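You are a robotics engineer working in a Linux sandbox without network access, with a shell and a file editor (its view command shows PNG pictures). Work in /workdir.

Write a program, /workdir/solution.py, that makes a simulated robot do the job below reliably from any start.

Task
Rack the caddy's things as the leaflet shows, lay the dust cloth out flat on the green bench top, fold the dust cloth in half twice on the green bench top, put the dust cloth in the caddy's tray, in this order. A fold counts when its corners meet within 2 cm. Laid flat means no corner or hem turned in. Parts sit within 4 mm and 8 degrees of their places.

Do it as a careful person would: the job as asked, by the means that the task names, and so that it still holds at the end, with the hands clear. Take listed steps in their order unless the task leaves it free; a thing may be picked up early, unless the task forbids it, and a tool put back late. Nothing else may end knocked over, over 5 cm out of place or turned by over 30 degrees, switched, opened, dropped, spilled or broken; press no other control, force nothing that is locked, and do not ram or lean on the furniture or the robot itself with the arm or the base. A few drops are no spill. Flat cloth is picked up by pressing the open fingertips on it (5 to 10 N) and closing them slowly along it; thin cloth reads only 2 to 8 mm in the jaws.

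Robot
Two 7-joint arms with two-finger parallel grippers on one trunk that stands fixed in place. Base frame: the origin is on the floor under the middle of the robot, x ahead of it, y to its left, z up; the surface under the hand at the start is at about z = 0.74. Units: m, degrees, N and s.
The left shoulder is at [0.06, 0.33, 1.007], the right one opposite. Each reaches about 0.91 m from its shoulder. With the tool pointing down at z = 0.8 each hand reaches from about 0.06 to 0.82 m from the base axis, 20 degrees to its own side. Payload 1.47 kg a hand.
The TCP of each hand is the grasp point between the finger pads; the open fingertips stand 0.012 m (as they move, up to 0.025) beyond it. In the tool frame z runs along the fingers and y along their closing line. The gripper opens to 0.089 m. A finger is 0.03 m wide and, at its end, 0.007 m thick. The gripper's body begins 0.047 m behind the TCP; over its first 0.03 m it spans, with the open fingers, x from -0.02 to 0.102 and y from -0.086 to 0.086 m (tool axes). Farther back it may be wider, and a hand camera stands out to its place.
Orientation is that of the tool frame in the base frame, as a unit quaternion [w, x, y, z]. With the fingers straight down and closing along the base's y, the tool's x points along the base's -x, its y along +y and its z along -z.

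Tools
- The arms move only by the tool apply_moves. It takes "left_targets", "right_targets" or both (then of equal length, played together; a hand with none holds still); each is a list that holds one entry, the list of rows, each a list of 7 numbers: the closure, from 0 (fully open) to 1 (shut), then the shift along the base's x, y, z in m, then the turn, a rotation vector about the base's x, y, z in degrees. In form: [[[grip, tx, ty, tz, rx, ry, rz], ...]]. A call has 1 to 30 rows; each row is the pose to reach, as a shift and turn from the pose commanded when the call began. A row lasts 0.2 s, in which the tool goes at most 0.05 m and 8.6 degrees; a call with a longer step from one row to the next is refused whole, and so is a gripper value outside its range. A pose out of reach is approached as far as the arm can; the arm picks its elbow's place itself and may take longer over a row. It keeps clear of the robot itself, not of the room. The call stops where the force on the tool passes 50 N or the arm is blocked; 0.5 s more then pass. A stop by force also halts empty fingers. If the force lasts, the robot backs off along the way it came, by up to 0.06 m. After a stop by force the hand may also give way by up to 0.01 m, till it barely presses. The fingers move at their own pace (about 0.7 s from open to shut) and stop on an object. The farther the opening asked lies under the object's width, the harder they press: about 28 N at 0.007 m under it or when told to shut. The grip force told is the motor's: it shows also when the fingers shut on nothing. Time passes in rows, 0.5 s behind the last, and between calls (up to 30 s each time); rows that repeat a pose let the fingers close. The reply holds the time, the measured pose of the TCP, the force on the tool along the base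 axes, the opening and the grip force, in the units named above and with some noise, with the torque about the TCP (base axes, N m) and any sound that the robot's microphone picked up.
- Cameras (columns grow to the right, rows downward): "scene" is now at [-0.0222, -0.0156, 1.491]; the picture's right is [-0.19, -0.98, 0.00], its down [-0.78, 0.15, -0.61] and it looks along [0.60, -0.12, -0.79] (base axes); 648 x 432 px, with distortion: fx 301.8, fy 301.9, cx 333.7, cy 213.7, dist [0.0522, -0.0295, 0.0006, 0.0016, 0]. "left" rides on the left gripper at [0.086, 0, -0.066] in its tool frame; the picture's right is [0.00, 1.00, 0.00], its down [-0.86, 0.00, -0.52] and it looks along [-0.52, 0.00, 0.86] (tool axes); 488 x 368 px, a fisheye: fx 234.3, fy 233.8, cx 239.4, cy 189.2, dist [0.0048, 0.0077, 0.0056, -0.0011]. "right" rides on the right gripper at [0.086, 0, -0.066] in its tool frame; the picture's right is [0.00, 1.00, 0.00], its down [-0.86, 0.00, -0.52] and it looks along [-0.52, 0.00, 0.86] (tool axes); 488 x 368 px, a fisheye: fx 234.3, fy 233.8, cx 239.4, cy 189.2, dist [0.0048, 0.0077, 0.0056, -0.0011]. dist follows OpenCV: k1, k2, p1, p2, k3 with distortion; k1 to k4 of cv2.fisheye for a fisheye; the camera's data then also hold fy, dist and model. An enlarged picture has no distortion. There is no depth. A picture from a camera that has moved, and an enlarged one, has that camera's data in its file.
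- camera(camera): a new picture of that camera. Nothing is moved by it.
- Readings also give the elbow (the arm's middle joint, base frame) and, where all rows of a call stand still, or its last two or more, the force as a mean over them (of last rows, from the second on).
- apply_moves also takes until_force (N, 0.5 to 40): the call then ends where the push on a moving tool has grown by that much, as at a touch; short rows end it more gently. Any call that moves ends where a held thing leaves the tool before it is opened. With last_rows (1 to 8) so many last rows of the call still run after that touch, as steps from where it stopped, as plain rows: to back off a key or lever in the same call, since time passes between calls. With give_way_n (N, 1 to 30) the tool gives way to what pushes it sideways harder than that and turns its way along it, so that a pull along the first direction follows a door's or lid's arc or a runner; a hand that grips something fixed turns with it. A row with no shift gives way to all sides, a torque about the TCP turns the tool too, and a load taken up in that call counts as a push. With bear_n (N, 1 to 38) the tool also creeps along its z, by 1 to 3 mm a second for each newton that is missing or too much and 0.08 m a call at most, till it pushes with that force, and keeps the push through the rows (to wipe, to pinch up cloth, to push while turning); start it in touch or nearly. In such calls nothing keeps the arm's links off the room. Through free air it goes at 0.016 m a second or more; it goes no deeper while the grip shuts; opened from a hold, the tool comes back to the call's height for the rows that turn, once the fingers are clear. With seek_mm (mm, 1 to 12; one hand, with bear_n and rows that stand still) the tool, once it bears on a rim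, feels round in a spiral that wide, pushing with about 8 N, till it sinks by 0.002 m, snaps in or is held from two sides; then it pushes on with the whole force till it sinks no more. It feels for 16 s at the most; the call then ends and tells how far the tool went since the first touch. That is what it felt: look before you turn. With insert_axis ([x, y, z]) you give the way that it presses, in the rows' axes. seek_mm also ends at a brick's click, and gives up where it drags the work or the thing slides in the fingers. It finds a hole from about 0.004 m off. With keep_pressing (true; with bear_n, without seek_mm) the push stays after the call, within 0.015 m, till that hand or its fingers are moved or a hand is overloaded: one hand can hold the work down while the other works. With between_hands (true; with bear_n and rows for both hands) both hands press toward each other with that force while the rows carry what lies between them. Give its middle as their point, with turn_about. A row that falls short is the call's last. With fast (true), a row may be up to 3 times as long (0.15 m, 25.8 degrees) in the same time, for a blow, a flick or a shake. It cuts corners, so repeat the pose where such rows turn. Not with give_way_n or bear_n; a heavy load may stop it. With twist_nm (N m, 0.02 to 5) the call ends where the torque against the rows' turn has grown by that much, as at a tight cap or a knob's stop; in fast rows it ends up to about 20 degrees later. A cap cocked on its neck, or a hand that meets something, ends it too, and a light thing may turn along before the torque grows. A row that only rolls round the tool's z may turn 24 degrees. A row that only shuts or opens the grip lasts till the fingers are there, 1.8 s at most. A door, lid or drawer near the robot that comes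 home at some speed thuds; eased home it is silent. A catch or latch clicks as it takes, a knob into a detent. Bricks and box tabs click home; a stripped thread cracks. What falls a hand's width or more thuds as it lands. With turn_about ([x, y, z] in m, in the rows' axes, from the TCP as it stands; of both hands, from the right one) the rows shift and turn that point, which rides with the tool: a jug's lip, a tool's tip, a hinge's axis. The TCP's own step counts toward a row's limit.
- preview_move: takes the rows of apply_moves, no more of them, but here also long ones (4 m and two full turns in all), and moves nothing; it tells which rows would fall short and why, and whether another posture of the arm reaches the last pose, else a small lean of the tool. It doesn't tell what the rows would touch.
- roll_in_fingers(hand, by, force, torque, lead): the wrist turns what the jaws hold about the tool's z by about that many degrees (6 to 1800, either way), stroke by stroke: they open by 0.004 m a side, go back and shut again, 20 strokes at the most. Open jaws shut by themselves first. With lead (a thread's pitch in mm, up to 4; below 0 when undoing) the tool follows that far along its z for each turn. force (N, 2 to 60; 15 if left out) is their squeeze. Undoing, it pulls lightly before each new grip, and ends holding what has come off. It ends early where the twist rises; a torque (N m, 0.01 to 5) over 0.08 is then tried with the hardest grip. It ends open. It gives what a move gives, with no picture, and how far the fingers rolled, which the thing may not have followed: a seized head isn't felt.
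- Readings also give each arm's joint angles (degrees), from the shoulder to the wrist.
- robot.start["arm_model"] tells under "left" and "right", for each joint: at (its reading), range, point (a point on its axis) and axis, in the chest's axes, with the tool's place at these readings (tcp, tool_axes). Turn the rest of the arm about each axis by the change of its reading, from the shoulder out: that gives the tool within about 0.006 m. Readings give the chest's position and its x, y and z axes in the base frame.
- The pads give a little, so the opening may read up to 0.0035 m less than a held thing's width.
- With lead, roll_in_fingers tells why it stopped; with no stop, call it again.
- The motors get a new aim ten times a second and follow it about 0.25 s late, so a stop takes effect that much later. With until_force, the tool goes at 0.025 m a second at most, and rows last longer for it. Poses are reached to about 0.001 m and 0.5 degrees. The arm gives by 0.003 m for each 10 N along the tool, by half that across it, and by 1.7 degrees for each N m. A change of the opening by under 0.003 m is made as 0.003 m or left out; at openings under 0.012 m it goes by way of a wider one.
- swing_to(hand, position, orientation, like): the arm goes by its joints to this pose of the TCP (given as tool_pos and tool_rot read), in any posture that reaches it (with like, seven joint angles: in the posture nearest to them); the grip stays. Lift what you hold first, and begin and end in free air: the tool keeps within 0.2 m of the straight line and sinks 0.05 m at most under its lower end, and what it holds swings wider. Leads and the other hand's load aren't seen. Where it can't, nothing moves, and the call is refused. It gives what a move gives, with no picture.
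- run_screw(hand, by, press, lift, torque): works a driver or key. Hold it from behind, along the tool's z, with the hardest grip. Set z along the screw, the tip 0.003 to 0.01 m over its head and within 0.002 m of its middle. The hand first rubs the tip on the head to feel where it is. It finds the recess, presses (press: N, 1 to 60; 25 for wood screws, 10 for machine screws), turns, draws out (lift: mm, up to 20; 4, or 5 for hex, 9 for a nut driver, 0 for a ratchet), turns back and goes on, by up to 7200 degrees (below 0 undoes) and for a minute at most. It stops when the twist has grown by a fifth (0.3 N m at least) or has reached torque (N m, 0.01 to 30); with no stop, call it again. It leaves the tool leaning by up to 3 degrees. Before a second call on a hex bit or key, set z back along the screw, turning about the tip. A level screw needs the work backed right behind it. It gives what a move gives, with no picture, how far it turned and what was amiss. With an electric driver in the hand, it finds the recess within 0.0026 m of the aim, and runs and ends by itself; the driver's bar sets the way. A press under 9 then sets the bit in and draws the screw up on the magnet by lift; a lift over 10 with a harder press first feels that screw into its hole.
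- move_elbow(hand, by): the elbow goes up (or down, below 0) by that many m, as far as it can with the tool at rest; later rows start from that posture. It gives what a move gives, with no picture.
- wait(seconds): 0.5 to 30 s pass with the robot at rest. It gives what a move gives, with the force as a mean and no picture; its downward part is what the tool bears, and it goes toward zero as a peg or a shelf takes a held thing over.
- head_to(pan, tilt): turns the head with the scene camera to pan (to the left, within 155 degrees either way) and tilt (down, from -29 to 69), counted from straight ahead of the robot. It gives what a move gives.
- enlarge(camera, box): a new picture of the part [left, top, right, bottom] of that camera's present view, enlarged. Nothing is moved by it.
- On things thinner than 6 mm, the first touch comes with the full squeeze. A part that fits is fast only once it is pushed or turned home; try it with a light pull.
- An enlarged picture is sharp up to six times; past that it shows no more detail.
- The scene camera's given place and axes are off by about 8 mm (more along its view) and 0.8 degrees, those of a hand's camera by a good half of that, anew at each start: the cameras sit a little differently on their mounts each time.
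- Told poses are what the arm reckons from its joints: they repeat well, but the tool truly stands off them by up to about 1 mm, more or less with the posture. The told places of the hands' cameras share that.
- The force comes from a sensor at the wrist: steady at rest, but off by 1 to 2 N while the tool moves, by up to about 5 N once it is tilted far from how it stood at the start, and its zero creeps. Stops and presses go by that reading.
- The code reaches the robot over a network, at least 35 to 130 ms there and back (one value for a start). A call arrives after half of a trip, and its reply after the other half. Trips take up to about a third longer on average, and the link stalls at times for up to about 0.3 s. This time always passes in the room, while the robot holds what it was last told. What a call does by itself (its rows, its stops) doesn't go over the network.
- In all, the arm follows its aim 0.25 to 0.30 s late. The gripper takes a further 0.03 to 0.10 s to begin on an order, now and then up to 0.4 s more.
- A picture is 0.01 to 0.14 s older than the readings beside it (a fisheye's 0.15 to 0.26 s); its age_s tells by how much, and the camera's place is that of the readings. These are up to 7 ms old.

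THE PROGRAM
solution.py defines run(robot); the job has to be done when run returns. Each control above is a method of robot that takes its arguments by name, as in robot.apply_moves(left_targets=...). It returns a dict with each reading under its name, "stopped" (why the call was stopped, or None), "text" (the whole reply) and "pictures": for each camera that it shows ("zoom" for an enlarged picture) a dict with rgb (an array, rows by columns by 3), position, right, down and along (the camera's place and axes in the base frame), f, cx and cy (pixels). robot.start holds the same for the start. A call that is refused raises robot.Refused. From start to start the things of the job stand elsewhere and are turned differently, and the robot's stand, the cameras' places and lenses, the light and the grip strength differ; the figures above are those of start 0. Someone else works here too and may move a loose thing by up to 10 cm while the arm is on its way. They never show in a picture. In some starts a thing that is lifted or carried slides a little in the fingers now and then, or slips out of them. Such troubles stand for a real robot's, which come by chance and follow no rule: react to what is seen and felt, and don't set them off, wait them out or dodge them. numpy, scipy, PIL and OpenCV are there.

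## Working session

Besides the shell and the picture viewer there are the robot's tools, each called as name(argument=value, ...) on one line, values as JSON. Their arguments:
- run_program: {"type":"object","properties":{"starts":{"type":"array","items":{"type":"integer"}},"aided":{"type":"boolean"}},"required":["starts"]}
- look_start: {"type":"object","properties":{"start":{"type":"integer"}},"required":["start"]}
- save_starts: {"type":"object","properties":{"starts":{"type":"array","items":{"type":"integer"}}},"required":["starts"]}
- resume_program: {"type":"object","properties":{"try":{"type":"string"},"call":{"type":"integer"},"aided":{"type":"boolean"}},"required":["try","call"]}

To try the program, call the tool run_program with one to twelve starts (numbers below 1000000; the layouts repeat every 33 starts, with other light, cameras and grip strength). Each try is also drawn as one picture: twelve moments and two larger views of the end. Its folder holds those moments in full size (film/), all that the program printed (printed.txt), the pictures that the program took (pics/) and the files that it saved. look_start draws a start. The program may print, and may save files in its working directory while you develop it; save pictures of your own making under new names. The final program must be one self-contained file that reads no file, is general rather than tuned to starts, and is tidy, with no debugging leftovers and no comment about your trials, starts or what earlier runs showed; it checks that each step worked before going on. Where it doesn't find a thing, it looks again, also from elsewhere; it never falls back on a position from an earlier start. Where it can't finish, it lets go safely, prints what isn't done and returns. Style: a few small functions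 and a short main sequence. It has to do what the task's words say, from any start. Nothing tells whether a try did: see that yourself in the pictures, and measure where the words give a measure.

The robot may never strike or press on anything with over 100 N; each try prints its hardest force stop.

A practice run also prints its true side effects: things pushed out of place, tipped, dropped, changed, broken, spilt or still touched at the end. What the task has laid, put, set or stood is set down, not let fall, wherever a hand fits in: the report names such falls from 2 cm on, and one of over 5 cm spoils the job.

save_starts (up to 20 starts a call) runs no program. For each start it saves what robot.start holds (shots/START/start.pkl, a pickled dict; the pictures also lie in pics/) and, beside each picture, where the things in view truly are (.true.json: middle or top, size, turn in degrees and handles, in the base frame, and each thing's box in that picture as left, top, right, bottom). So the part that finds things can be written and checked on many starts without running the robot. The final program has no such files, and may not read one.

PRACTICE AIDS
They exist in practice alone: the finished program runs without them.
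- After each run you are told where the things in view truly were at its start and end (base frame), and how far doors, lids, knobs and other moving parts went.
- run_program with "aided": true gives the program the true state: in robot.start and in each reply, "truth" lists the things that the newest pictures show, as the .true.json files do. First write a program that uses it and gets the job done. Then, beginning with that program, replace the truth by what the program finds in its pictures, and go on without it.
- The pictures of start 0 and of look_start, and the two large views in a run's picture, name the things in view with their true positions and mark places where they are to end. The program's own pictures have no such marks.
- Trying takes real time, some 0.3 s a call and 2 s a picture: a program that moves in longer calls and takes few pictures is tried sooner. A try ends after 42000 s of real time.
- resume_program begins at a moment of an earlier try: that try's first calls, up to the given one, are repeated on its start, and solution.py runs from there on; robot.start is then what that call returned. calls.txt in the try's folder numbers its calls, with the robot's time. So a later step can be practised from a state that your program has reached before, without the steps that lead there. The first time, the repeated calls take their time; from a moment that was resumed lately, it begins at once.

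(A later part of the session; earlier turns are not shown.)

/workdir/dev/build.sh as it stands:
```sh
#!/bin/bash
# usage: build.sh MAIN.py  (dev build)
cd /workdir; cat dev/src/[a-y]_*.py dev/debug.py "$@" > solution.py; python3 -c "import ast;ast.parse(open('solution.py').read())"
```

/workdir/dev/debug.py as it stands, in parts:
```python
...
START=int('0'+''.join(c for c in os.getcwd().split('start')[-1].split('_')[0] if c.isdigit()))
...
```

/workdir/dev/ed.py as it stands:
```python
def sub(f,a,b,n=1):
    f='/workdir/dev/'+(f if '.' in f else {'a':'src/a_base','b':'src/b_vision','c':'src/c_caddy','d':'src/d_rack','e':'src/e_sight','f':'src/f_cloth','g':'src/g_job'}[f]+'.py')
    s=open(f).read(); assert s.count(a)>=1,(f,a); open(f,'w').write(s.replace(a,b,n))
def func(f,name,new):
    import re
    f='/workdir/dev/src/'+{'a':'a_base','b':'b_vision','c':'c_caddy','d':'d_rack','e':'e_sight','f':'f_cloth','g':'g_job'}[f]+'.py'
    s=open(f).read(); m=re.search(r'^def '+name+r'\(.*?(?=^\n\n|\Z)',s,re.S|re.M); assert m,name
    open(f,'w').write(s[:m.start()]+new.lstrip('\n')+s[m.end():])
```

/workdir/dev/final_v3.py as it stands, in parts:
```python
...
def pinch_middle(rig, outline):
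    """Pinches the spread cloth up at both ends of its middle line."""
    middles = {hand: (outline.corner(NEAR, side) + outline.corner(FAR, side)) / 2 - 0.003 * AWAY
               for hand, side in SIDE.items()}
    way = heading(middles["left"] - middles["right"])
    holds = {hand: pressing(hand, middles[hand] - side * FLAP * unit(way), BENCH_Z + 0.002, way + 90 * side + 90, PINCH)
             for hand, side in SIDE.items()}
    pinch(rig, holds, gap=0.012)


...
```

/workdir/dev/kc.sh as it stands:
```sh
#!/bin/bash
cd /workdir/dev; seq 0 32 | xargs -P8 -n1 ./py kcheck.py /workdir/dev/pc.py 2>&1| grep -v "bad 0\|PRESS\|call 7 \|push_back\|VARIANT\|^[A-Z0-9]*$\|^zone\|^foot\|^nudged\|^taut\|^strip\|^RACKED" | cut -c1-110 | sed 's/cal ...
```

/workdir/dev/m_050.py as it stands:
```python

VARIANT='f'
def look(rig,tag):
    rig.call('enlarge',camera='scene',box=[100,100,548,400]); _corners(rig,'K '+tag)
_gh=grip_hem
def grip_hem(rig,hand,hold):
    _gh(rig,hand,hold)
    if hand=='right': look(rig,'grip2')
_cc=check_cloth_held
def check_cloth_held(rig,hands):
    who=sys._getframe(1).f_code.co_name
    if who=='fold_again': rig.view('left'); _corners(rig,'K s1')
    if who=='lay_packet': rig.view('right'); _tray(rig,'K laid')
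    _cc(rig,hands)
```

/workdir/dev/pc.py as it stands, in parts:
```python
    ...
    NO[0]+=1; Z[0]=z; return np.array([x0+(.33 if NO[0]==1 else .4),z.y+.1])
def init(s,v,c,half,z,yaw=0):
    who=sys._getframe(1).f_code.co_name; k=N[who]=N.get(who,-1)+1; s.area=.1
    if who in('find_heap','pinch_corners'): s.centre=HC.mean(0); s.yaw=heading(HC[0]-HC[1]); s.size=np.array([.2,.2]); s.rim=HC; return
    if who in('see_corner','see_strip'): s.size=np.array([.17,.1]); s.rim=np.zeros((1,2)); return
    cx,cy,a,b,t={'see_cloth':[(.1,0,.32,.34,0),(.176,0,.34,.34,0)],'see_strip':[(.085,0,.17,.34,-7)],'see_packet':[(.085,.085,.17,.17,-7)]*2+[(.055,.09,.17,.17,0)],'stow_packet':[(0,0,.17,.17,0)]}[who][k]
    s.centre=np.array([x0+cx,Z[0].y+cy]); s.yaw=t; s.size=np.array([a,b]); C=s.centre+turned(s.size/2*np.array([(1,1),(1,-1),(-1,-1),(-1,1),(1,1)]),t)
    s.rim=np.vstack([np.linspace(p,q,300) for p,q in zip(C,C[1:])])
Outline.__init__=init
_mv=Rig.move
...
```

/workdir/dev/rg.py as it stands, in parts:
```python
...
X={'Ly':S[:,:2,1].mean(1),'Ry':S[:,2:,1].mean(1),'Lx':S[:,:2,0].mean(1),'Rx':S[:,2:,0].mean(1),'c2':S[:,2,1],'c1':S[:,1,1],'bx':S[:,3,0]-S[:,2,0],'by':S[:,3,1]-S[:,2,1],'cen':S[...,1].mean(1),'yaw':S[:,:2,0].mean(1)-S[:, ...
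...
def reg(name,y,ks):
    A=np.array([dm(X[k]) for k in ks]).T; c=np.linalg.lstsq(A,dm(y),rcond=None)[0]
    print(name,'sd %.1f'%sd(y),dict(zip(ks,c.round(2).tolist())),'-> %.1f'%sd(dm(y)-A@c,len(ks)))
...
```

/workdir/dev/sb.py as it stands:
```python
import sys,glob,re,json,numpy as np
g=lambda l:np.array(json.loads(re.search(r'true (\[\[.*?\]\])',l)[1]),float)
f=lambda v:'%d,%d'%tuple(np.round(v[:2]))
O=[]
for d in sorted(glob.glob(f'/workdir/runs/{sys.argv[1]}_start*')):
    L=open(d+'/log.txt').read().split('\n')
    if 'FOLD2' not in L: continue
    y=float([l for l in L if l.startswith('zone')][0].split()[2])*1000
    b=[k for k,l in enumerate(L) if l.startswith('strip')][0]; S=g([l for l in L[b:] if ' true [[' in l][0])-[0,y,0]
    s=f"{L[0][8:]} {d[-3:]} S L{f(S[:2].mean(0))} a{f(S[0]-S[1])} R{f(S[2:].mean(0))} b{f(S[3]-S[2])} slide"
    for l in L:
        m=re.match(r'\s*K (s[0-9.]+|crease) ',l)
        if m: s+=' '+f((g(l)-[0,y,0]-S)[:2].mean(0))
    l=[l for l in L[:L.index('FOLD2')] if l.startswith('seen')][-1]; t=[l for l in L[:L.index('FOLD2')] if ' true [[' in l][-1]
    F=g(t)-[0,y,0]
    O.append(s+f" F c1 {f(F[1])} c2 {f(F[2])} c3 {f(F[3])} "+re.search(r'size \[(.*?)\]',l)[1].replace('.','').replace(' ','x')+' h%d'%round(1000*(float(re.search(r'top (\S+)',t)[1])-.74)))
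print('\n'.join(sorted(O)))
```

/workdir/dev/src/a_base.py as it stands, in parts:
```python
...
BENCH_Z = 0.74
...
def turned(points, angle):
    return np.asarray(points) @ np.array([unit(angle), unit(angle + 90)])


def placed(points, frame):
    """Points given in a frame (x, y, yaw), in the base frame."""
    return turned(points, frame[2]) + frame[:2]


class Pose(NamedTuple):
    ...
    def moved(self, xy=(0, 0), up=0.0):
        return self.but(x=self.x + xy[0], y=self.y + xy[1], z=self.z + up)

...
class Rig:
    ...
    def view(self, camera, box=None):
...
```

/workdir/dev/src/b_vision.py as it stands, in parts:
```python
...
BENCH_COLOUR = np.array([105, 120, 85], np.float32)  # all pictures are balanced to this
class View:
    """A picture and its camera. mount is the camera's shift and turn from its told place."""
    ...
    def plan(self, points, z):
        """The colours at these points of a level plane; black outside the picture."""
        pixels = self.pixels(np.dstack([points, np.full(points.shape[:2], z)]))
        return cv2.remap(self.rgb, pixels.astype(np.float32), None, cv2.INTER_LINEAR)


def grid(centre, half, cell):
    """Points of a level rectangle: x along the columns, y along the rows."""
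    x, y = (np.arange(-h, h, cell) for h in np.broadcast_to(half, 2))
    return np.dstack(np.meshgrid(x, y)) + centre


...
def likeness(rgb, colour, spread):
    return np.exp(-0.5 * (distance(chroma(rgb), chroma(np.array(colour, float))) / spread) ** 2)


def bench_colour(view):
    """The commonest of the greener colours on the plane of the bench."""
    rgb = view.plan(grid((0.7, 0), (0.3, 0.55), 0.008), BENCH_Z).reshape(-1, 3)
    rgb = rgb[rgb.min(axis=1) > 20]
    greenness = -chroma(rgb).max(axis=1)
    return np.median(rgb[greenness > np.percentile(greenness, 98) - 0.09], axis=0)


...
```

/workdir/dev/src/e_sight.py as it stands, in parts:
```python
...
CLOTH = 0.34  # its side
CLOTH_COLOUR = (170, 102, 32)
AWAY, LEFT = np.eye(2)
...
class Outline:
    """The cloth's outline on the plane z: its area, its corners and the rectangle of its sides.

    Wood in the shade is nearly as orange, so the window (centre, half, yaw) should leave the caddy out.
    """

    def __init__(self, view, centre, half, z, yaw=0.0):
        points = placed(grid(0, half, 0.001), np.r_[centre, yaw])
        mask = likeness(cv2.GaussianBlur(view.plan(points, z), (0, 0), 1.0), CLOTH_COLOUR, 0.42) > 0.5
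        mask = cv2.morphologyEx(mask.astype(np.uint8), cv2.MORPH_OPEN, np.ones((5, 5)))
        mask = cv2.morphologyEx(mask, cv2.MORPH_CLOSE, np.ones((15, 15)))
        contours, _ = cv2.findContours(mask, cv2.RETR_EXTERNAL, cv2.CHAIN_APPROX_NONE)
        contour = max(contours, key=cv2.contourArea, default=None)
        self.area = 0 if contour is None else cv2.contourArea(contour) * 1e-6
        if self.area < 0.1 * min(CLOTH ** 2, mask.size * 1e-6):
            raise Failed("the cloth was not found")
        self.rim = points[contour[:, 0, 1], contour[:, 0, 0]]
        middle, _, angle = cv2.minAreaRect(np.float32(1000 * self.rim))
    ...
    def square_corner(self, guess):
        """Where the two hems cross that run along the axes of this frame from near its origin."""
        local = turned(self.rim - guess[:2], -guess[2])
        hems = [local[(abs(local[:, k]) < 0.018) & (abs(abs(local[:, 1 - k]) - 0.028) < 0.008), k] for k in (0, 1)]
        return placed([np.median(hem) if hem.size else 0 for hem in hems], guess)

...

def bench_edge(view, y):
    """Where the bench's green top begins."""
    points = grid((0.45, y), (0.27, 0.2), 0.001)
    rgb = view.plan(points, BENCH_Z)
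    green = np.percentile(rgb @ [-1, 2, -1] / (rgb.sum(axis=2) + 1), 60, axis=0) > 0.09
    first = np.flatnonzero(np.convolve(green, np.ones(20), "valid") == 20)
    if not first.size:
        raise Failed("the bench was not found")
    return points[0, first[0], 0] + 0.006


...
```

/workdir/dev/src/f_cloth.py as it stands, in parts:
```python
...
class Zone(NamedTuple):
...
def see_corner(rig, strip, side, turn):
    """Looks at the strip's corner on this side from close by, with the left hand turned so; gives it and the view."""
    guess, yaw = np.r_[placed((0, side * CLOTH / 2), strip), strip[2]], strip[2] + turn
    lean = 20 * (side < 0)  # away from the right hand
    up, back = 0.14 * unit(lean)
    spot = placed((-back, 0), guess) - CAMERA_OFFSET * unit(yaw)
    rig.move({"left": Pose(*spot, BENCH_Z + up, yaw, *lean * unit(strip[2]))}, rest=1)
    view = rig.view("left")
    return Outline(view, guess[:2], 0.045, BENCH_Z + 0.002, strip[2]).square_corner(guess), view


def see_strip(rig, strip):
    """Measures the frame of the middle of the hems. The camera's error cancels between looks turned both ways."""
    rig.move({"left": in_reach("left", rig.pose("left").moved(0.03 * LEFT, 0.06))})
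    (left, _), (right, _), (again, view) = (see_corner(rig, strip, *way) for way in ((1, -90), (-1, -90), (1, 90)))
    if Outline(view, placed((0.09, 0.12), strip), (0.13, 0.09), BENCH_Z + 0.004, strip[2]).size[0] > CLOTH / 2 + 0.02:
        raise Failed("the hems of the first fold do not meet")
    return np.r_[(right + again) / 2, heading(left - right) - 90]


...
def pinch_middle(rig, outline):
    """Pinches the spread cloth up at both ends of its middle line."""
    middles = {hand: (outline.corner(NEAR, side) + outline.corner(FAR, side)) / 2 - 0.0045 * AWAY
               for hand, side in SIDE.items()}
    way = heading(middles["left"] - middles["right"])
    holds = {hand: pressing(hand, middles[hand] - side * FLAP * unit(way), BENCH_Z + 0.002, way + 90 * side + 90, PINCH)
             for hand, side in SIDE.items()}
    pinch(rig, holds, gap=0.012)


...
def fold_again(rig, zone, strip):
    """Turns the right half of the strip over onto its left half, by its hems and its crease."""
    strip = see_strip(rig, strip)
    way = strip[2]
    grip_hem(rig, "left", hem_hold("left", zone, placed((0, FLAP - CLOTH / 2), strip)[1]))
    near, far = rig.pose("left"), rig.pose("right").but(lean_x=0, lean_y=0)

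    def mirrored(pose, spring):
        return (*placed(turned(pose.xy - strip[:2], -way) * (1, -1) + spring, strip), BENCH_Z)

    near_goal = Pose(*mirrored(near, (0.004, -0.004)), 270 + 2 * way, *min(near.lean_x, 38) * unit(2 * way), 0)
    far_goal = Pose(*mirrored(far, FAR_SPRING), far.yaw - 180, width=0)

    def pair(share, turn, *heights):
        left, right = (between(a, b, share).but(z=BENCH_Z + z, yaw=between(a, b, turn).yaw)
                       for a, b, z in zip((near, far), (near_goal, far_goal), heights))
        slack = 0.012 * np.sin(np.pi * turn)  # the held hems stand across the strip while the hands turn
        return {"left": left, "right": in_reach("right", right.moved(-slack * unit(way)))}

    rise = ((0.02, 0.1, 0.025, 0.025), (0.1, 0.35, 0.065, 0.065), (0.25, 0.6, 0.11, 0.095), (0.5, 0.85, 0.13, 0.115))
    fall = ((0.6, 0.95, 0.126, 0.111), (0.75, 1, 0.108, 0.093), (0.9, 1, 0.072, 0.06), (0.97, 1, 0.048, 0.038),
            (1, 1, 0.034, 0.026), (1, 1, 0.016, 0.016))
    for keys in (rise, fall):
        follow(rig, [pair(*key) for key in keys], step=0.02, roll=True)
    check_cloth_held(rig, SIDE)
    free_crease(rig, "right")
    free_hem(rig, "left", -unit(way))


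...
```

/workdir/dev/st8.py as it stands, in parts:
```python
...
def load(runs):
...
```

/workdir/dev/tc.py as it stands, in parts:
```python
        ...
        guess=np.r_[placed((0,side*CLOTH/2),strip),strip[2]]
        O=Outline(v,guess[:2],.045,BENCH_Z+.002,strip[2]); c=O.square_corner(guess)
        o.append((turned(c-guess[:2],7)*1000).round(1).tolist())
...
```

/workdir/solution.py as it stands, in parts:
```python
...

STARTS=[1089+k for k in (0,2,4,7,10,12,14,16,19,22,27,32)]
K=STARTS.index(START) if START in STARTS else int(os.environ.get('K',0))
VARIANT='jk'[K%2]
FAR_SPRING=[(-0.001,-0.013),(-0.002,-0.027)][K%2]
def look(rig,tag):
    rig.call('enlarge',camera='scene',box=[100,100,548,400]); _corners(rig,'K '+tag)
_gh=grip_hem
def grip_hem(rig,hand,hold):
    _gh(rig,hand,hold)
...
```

View /tmp/b.png

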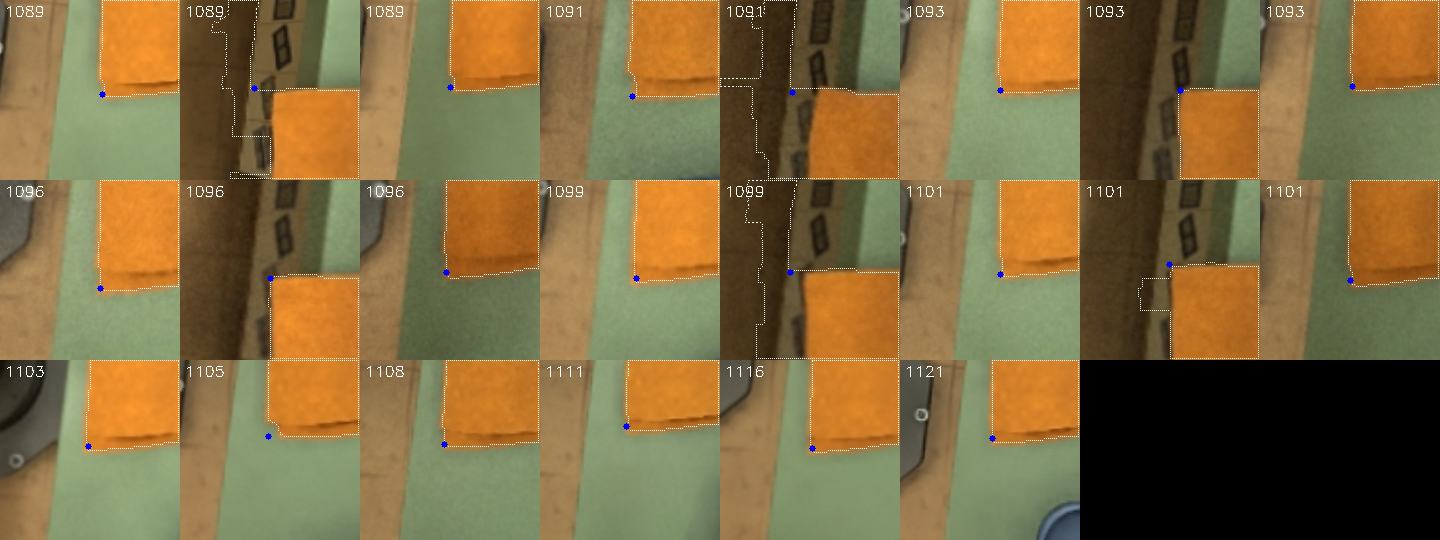

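```bash
cd /workdir/dev; cat > l.py <<'E'
from ed import *
sub('e','''    Wood in the shade is nearly as orange, so the window (centre, half, yaw) should leave the caddy out.
    """

    def __init__(self, view, centre, half, z, yaw=0.0):
        points = placed(grid(0, half, 0.001), np.r_[centre, yaw])
        mask = likeness(cv2.GaussianBlur(view.plan(points, z), (0, 0), 1.0), CLOTH_COLOUR, 0.42) > 0.5
''','''    Wood and floor in the shade are nearly as orange, so the window (centre, half, yaw) should leave them out,
    unless the cloth is evenly lit and darkest, a share of the brightest red, tells them apart.
    """

    def __init__(self, view, centre, half, z, yaw=0.0, darkest=0.0):
        points = placed(grid(0, half, 0.001), np.r_[centre, yaw])
        rgb = cv2.GaussianBlur(view.plan(points, z), (0, 0), 1.0)
        mask = (likeness(rgb, CLOTH_COLOUR, 0.42) > 0.5) & (rgb[..., 0] >= darkest * np.percentile(rgb[..., 0], 90))
''')
sub('f','''Outline(view, guess[:2], 0.045, BENCH_Z + 0.002, strip[2]).square''','''Outline(view, guess[:2], 0.045, BENCH_Z + 0.002, strip[2], darkest=0.55).square''')
s=open('pc.py').read().replace("def init(s,v,c,half,z,yaw=0):","def init(s,v,c,half,z,yaw=0,darkest=0):")
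open('pc.py','w').write(s)
E
python3 l.py; sed -i 's/O=Outline(v,guess\[:2\],.045,BENCH_Z+.002,strip\[2\])/O=Outline(v,guess[:2],.045,BENCH_Z+.002,strip[2],.55)/' tc.py; rm -f /tmp/b.png; ./py tc.py 051 | head -6; cat >> rg.py <<'E'
X['c3']=S[:,3,1]; X['sil']=X['c0']+X['rs']; X['up']=X['c1']+X['c2']; X['ay']=X['c0']-X['c1']; X['c1rs']=X['c1']+X['rs']
for ks in(['c0','c1','c2','c3'],['sil'],['sil','ay'],['sil','ay','by'],['c1rs'],['up']): reg('oy',oy,ks)
E
./py rg.py 044,045,048,049,050 | tail -6;  ./py rg.py 048,049,050 | tail -6; ./py sa.py 051 -v | grep -v "no tray" | head -4; ./py sb.py 051
```

```text
1089 [[6.0, 2.0], [1.0, 0.0], [0.0, -1.5], 169] [1.18 1.29 1.29]
1091 [[1.0, 3.0], [-1.0, 2.0]] [1.12 1.23 1.26]
1093 [[5.0, 0.0], [5.0, 0.0], [1.0, -2.0], 165] [1.12 1.2  1.15]
1096 [[5.0, 9.0], [0.0, 4.0], [-2.0, 1.0], 161] [1.15 1.23 1.19]
1099 [[3.0, 4.0], [-2.0, 1.0]] [1.1  1.3  1.33]
1101 [[5.0, 2.0], [0.0, -3.0], [0.0, 5.0], 171] [0.98 1.1  1.1 ]
oy sd 5.6 {'c0': 0.38, 'c1': -1.48, 'c2': -1.34, 'c3': -0.38} -> 2.8
oy sd 5.6 {'sil': -1.23} -> 3.8
oy sd 5.6 {'sil': -1.35, 'ay': 1.51} -> 2.7
oy sd 5.6 {'sil': -1.35, 'ay': 1.53, 'by': -0.03} -> 2.7
oy sd 5.6 {'c1rs': -1.38} -> 2.6
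oy sd 5.6 {'up': -1.41} -> 2.7
oy sd 5.6 {'c0': 0.69, 'c1': -1.41, 'c2': -1.95, 'c3': -0.5} -> 3.2
oy sd 5.6 {'sil': -1.15} -> 4.0
oy sd 5.6 {'sil': -1.44, 'ay': 1.76} -> 2.9
oy sd 5.6 {'sil': -1.51, 'ay': 1.6, 'by': 0.29} -> 2.9
oy sd 5.6 {'c1rs': -1.46} -> 2.9
oy sd 5.6 {'up': -1.53} -> 3.0
051/1089 j F 2,9 5,0 16,5 | P 4,9 6,0 15,5 | I -2,8 10,5 18,9 =17 21
051/1093 j F 2,10 -3,-2 7,2 | P 1,10 -3,-1 6,3 | I 0,9 0,2 7,5 =15 9
051/1096 k F 3,13 4,12 11,10 | P 4,13 6,17 10,13 | I 0,13 5,21 11,14 =15 23
051/1101 k F 3,10 -3,3 4,3 | P 3,10 -3,3 1,-2 | I 10,9 -1,7 3,2 =10 14
j 089 S L17,186 a4,8 R-24,-150 b4,1 slide -2,-6 F c1 13,175 c2 18,175 c3 29,180 165x160 h31
j 093 S L16,186 a2,8 R-20,-150 b3,3 slide 0,-2 F c1 15,179 c2 12,177 c3 22,181 170x159 h33
k 096 S L14,190 a3,13 R-29,-146 b2,6 slide 0,-1 F c1 9,181 c2 13,193 c3 20,191 168x150 h26
k 101 S L14,188 a3,10 R-30,-148 b2,5 slide 0,-2 F c1 9,181 c2 6,184 c3 13,184 169x146 h30
```

View /tmp/b.png

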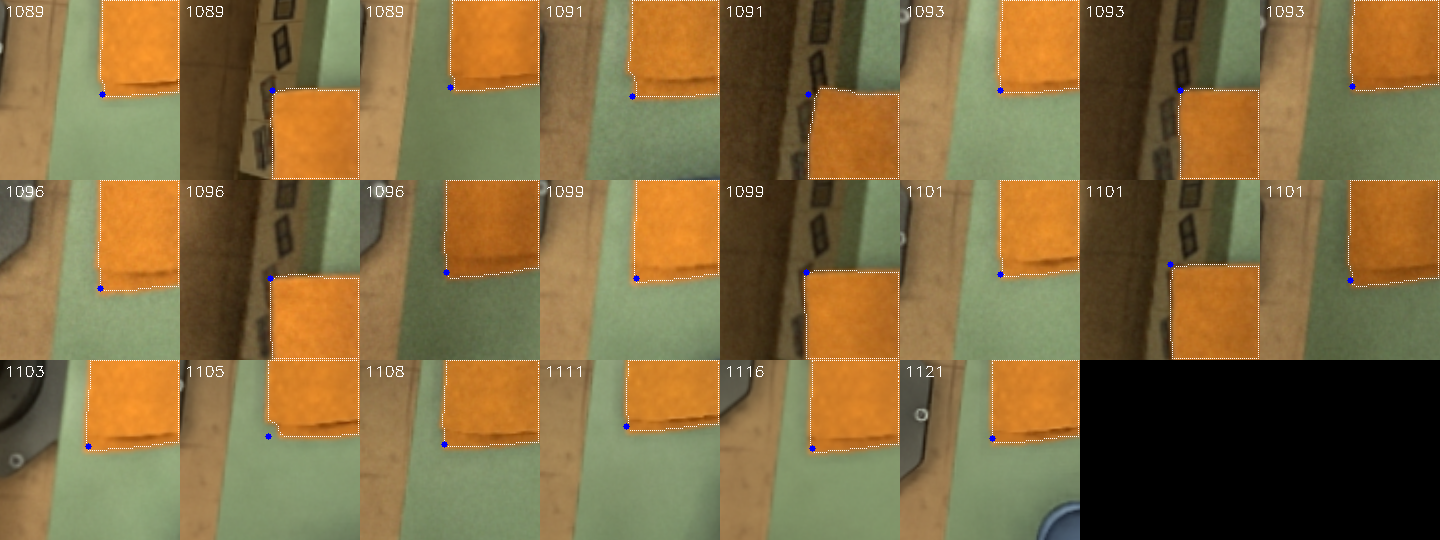

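```bash
cd /workdir/dev; cat > tu.py <<'E'
import cv2,numpy as np,glob,sys,json,re
exec(''.join(open(f).read() for f in sorted(glob.glob('/workdir/dev/src/[a-y]_*.py'))))
np.set_printoptions(linewidth=220)
TR={1091:13,1099:10,1103:10,1105:7,1108:10,1111:7,1116:9,1121:8,1089:8,1093:8,1096:13,1101:10}
for d in sorted(glob.glob(f'/workdir/runs/{sys.argv[1]}_start*')):
    L=open(d+'/log.txt').read().split('\n')
    z=[l for l in L if l.startswith('zone')][0].split(); e,y,x0=float(z[1]),float(z[2]),float(z[4])
    strip=np.r_[placed((-.148,0),(e+.138,y,-7)),-7]; gain=None
    for p,side in zip(sorted(glob.glob(d+'/pics/*_left.png'))[1:4],(1,-1,1)):
        J=json.load(open(p[:-3]+'json')); J['rgb']=cv2.imread(p)[...,::-1]
        v=View(J,np.zeros(6)); gain=BENCH_COLOUR/bench_colour(v) if gain is None else gain; v.rgb*=gain
        if side<0: continue
        guess=np.r_[placed((0,side*CLOTH/2),strip),strip[2]]
        c=Outline(v,guess[:2],.045,BENCH_Z+.002,strip[2],.55).square_corner(guess)
        ins=np.arange(0.002,0.018,0.0005)
        pts=placed(np.dstack(np.meshgrid(np.arange(.01,.03,.001),-ins)),np.r_[c,-9])
        red=np.log(v.plan(pts,.743)[...,0]).mean(1); rise=red[4:]-red[:-4]
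        print(d[-4:],TR.get(int(d[-4:])),round(1000*ins[2+rise.argmax()],1),(100*rise[::2]).round().astype(int))
E
./py tu.py 051; ./py pv.py 051 1089,1093,1096,1101
```

```text
1089 8 5.5 [-15   4  27  18   3   1   0   0   0   1   1   1   1   1]
1089 8 4.5 [ 2 14 15  5  1  1  0  0  0  1  1  2  2  1]
1091 13 8.0 [-4 -6 -9 -6  9 19 12  3  0  0  1  0  0  0]
1093 8 3.5 [11 14  8  2  0  1  1  0  0  1  2  1  1  0]
1093 8 4.0 [ 7 10  6  2  2  1  2  1  0  0  1  1  2  1]
1096 13 7.5 [-4 -7 -8  0 13 15  8  2  1  0  0  0  1  1]
1096 13 7.0 [-5 -3  1  7 10  8  3  1  1  1  1  1  2  1]
1099 10 5.5 [-2  6 13 10  4  1  1  0  0  0  0  1  2  2]
1101 10 6.5 [-12 -12   2  20  21   9   2   1   0   0   0   0   0   1]
1101 10 5.5 [-4  4 13 13  6  2  1  1  0  0  1  2  1  2]
1103 10 4.5 [ 0 23 22  7  2  1  0  0  0  0  1  1  1  1]
1105 7 5.5 [-8  3 19 15  4  1  0  0  0  0  0  1  1  1]
1108 10 4.5 [ 0 12 18  8  1  1  1  1  0  0  0  0  1  2]
1111 7 3.0 [21  7  0  0  0  0  0  0  0  0  1  1  0  0]
1116 9 5.0 [-5 12 18  6  1  1  0  0  0  1  1  1  1  1]
1121 8 3.0 [25 10  1  1  0  0  0  0  0  1  1  1  1  0]
```

View /tmp/a.png

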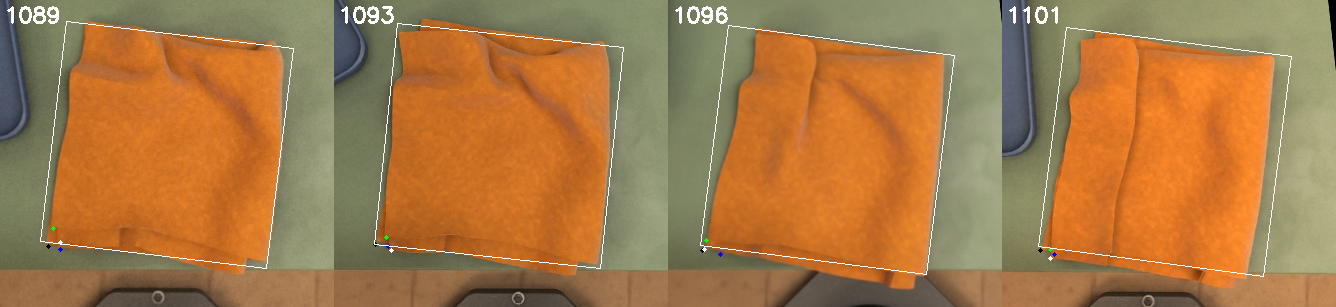

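```bash
cd /workdir/dev; cat > l.py <<'E'
from ed import *
sub('e','''def bench_edge(view, y):''','''def upper_corner(view, corner, yaw):
    """Where the upper layer ends beside this left corner of the lower one, on which it casts a shadow."""
    frame = np.r_[corner, yaw]
    points = grid((0.02, -0.007), (0.01, 0.006), 0.0005)
    red = view.plan(placed(points, frame), BENCH_Z + 0.003)[..., 0].mean(axis=1)
    return placed((0, points[2 + np.argmax(red[:-4] - red[4:]), 0, 1]), frame)


def bench_edge(view, y):''')
sub('f','''np.r_[(right + again) / 2, heading''','''np.r_[(right + upper_corner(view, again, strip[2])) / 2, heading''')
sub('f','''mirrored(near, (0.004, -0.004))''','''mirrored(near, (0, 0))''')
sub('f','''mirrored(far, FAR_SPRING)''','''mirrored(far, (-0.005, -0.007))''')
sub('f','''/ 2 - 0.0045 * AWAY''','''/ 2 - 0.003 * AWAY''')
s=open('pc.py').read().replace("Outline.__init__=init","Outline.__init__=init; upper_corner=lambda v,c,y:c-(0,.005)")
open('pc.py','w').write(s)
s=open('tu.py').read().replace("(100*rise[::2]).round().astype(int))","(1000*turned(upper_corner(v,c,-7)-c,7)).round(1))")
open('tu.py','w').write(s)
E
python3 l.py; ./py tu.py 051 | tr '\n' ';'; cd ..; dev/build.sh dev/m_050.py; timeout 550 dev/kc.sh 300 | grep -v "^ *[0-9]* corner " | cut -c1-200 | head -12
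```

```text
1089 8 5.5 [ 0. -6.];1089 8 4.5 [-0.  -5.5];1091 13 8.0 [ 0. -9.];1093 8 3.5 [-0.  -4.5];1093 8 4.0 [-0.  -4.5];1096 13 7.5 [-0.  -8.5];1096 13 7.0 [-0. -8.];1099 10 5.5 [ 0. -6.];1101 10 6.5 [ 0.  -7.5];1101 10 5.5 [ 0.  -6.5];1103 10 4.5 [-0.  -5.5];1105 7 5.5 [ 0. -6.];1108 10 4.5 [-0.  -5.5];1111 7 3.0 [ 0.  -3.5];1116 9 5.0 [-0.  -5.5];1121 8 3.0 [-0. -4.];      4 -
      2 UNREACHABLE  right [0.818 0.1   0.752] 0.01 [ 48. 109. -95.  27.  -2.  20.  19.]
      1 UNREACHABLE  right [0.818 0.1   0.752] 0.01 [ 48. 108. -94.  27.  -4.  20.  20.]
      1 UNREACHABLE  left [0.255 0.111 0.805] 0.003 [ 18. -28.  38. 179. -34.   3. -14.]
      1 ARMS CLOSE  0.129 ['grip_hem', 'swing', 'swing_to']
      1 ARMS CLOSE  0.128 ['grip_hem', 'swing', 'swing_to']
      1 ARMS CLOSE  0.122 ['fold_again', 'grip_hem', 'grip_hem']
      1 ARMS CLOSE  0.12 ['grip_hem', 'swing', 'swing_to']
      1    in free_hem fold_again 6
```

```bash
cd /workdir; sed -i 's/mirrored(near, (0, 0))/mirrored(near, (0, 0.001))/; s/mirrored(far, (-0.005, -0.007))/mirrored(far, (-0.005, -0.006))/' dev/src/f_cloth.py; python3 - <<'E'
s=open('/workdir/dev/m_050.py').read().replace("VARIANT='f'","""STARTS=[1089+k for k in (0,2,4,7,10,12,14,16,19,22,27,32)]
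K=STARTS.index(START) if START in STARTS else int(os.environ.get('K',0))
VARIANT='lmno'[K%4]
INSET=[0.03,0.022][K%2]; PRESS_AT=[0.045,0.027][K//2%2]
_dr=draw
def draw(rig,ends,shifts):
    if len(ends)==1: ends={'right':ends['right'].moved((0,INSET+0.015-PRESS_AT))}
    _dr(rig,ends,shifts)""")
open('/workdir/dev/m_052.py','w').write(s)
E
dev/build.sh dev/m_052.py; K=3 timeout 550 dev/kc.sh 300 | grep -v "^ *[0-9]* corner " | cut -c1-200 | head -12
```

```text
      4 -
      2 UNREACHABLE  right [0.818 0.1   0.752] 0.01 [ 48. 109. -95.  27.  -2.  20.  19.]
      1 UNREACHABLE  right [0.818 0.1   0.752] 0.01 [ 48. 108. -94.  27.  -4.  20.  20.]
      1 UNREACHABLE  left [0.255 0.112 0.805] 0.005 [ 18. -28.  38. 179. -35.   3. -14.]
      1 ARMS CLOSE  0.129 ['grip_hem', 'swing', 'swing_to']
      1 ARMS CLOSE  0.128 ['grip_hem', 'swing', 'swing_to']
      1 ARMS CLOSE  0.122 ['fold_again', 'grip_hem', 'grip_hem']
      1 ARMS CLOSE  0.12 ['grip_hem', 'swing', 'swing_to']
      1    in free_hem fold_again 6
```

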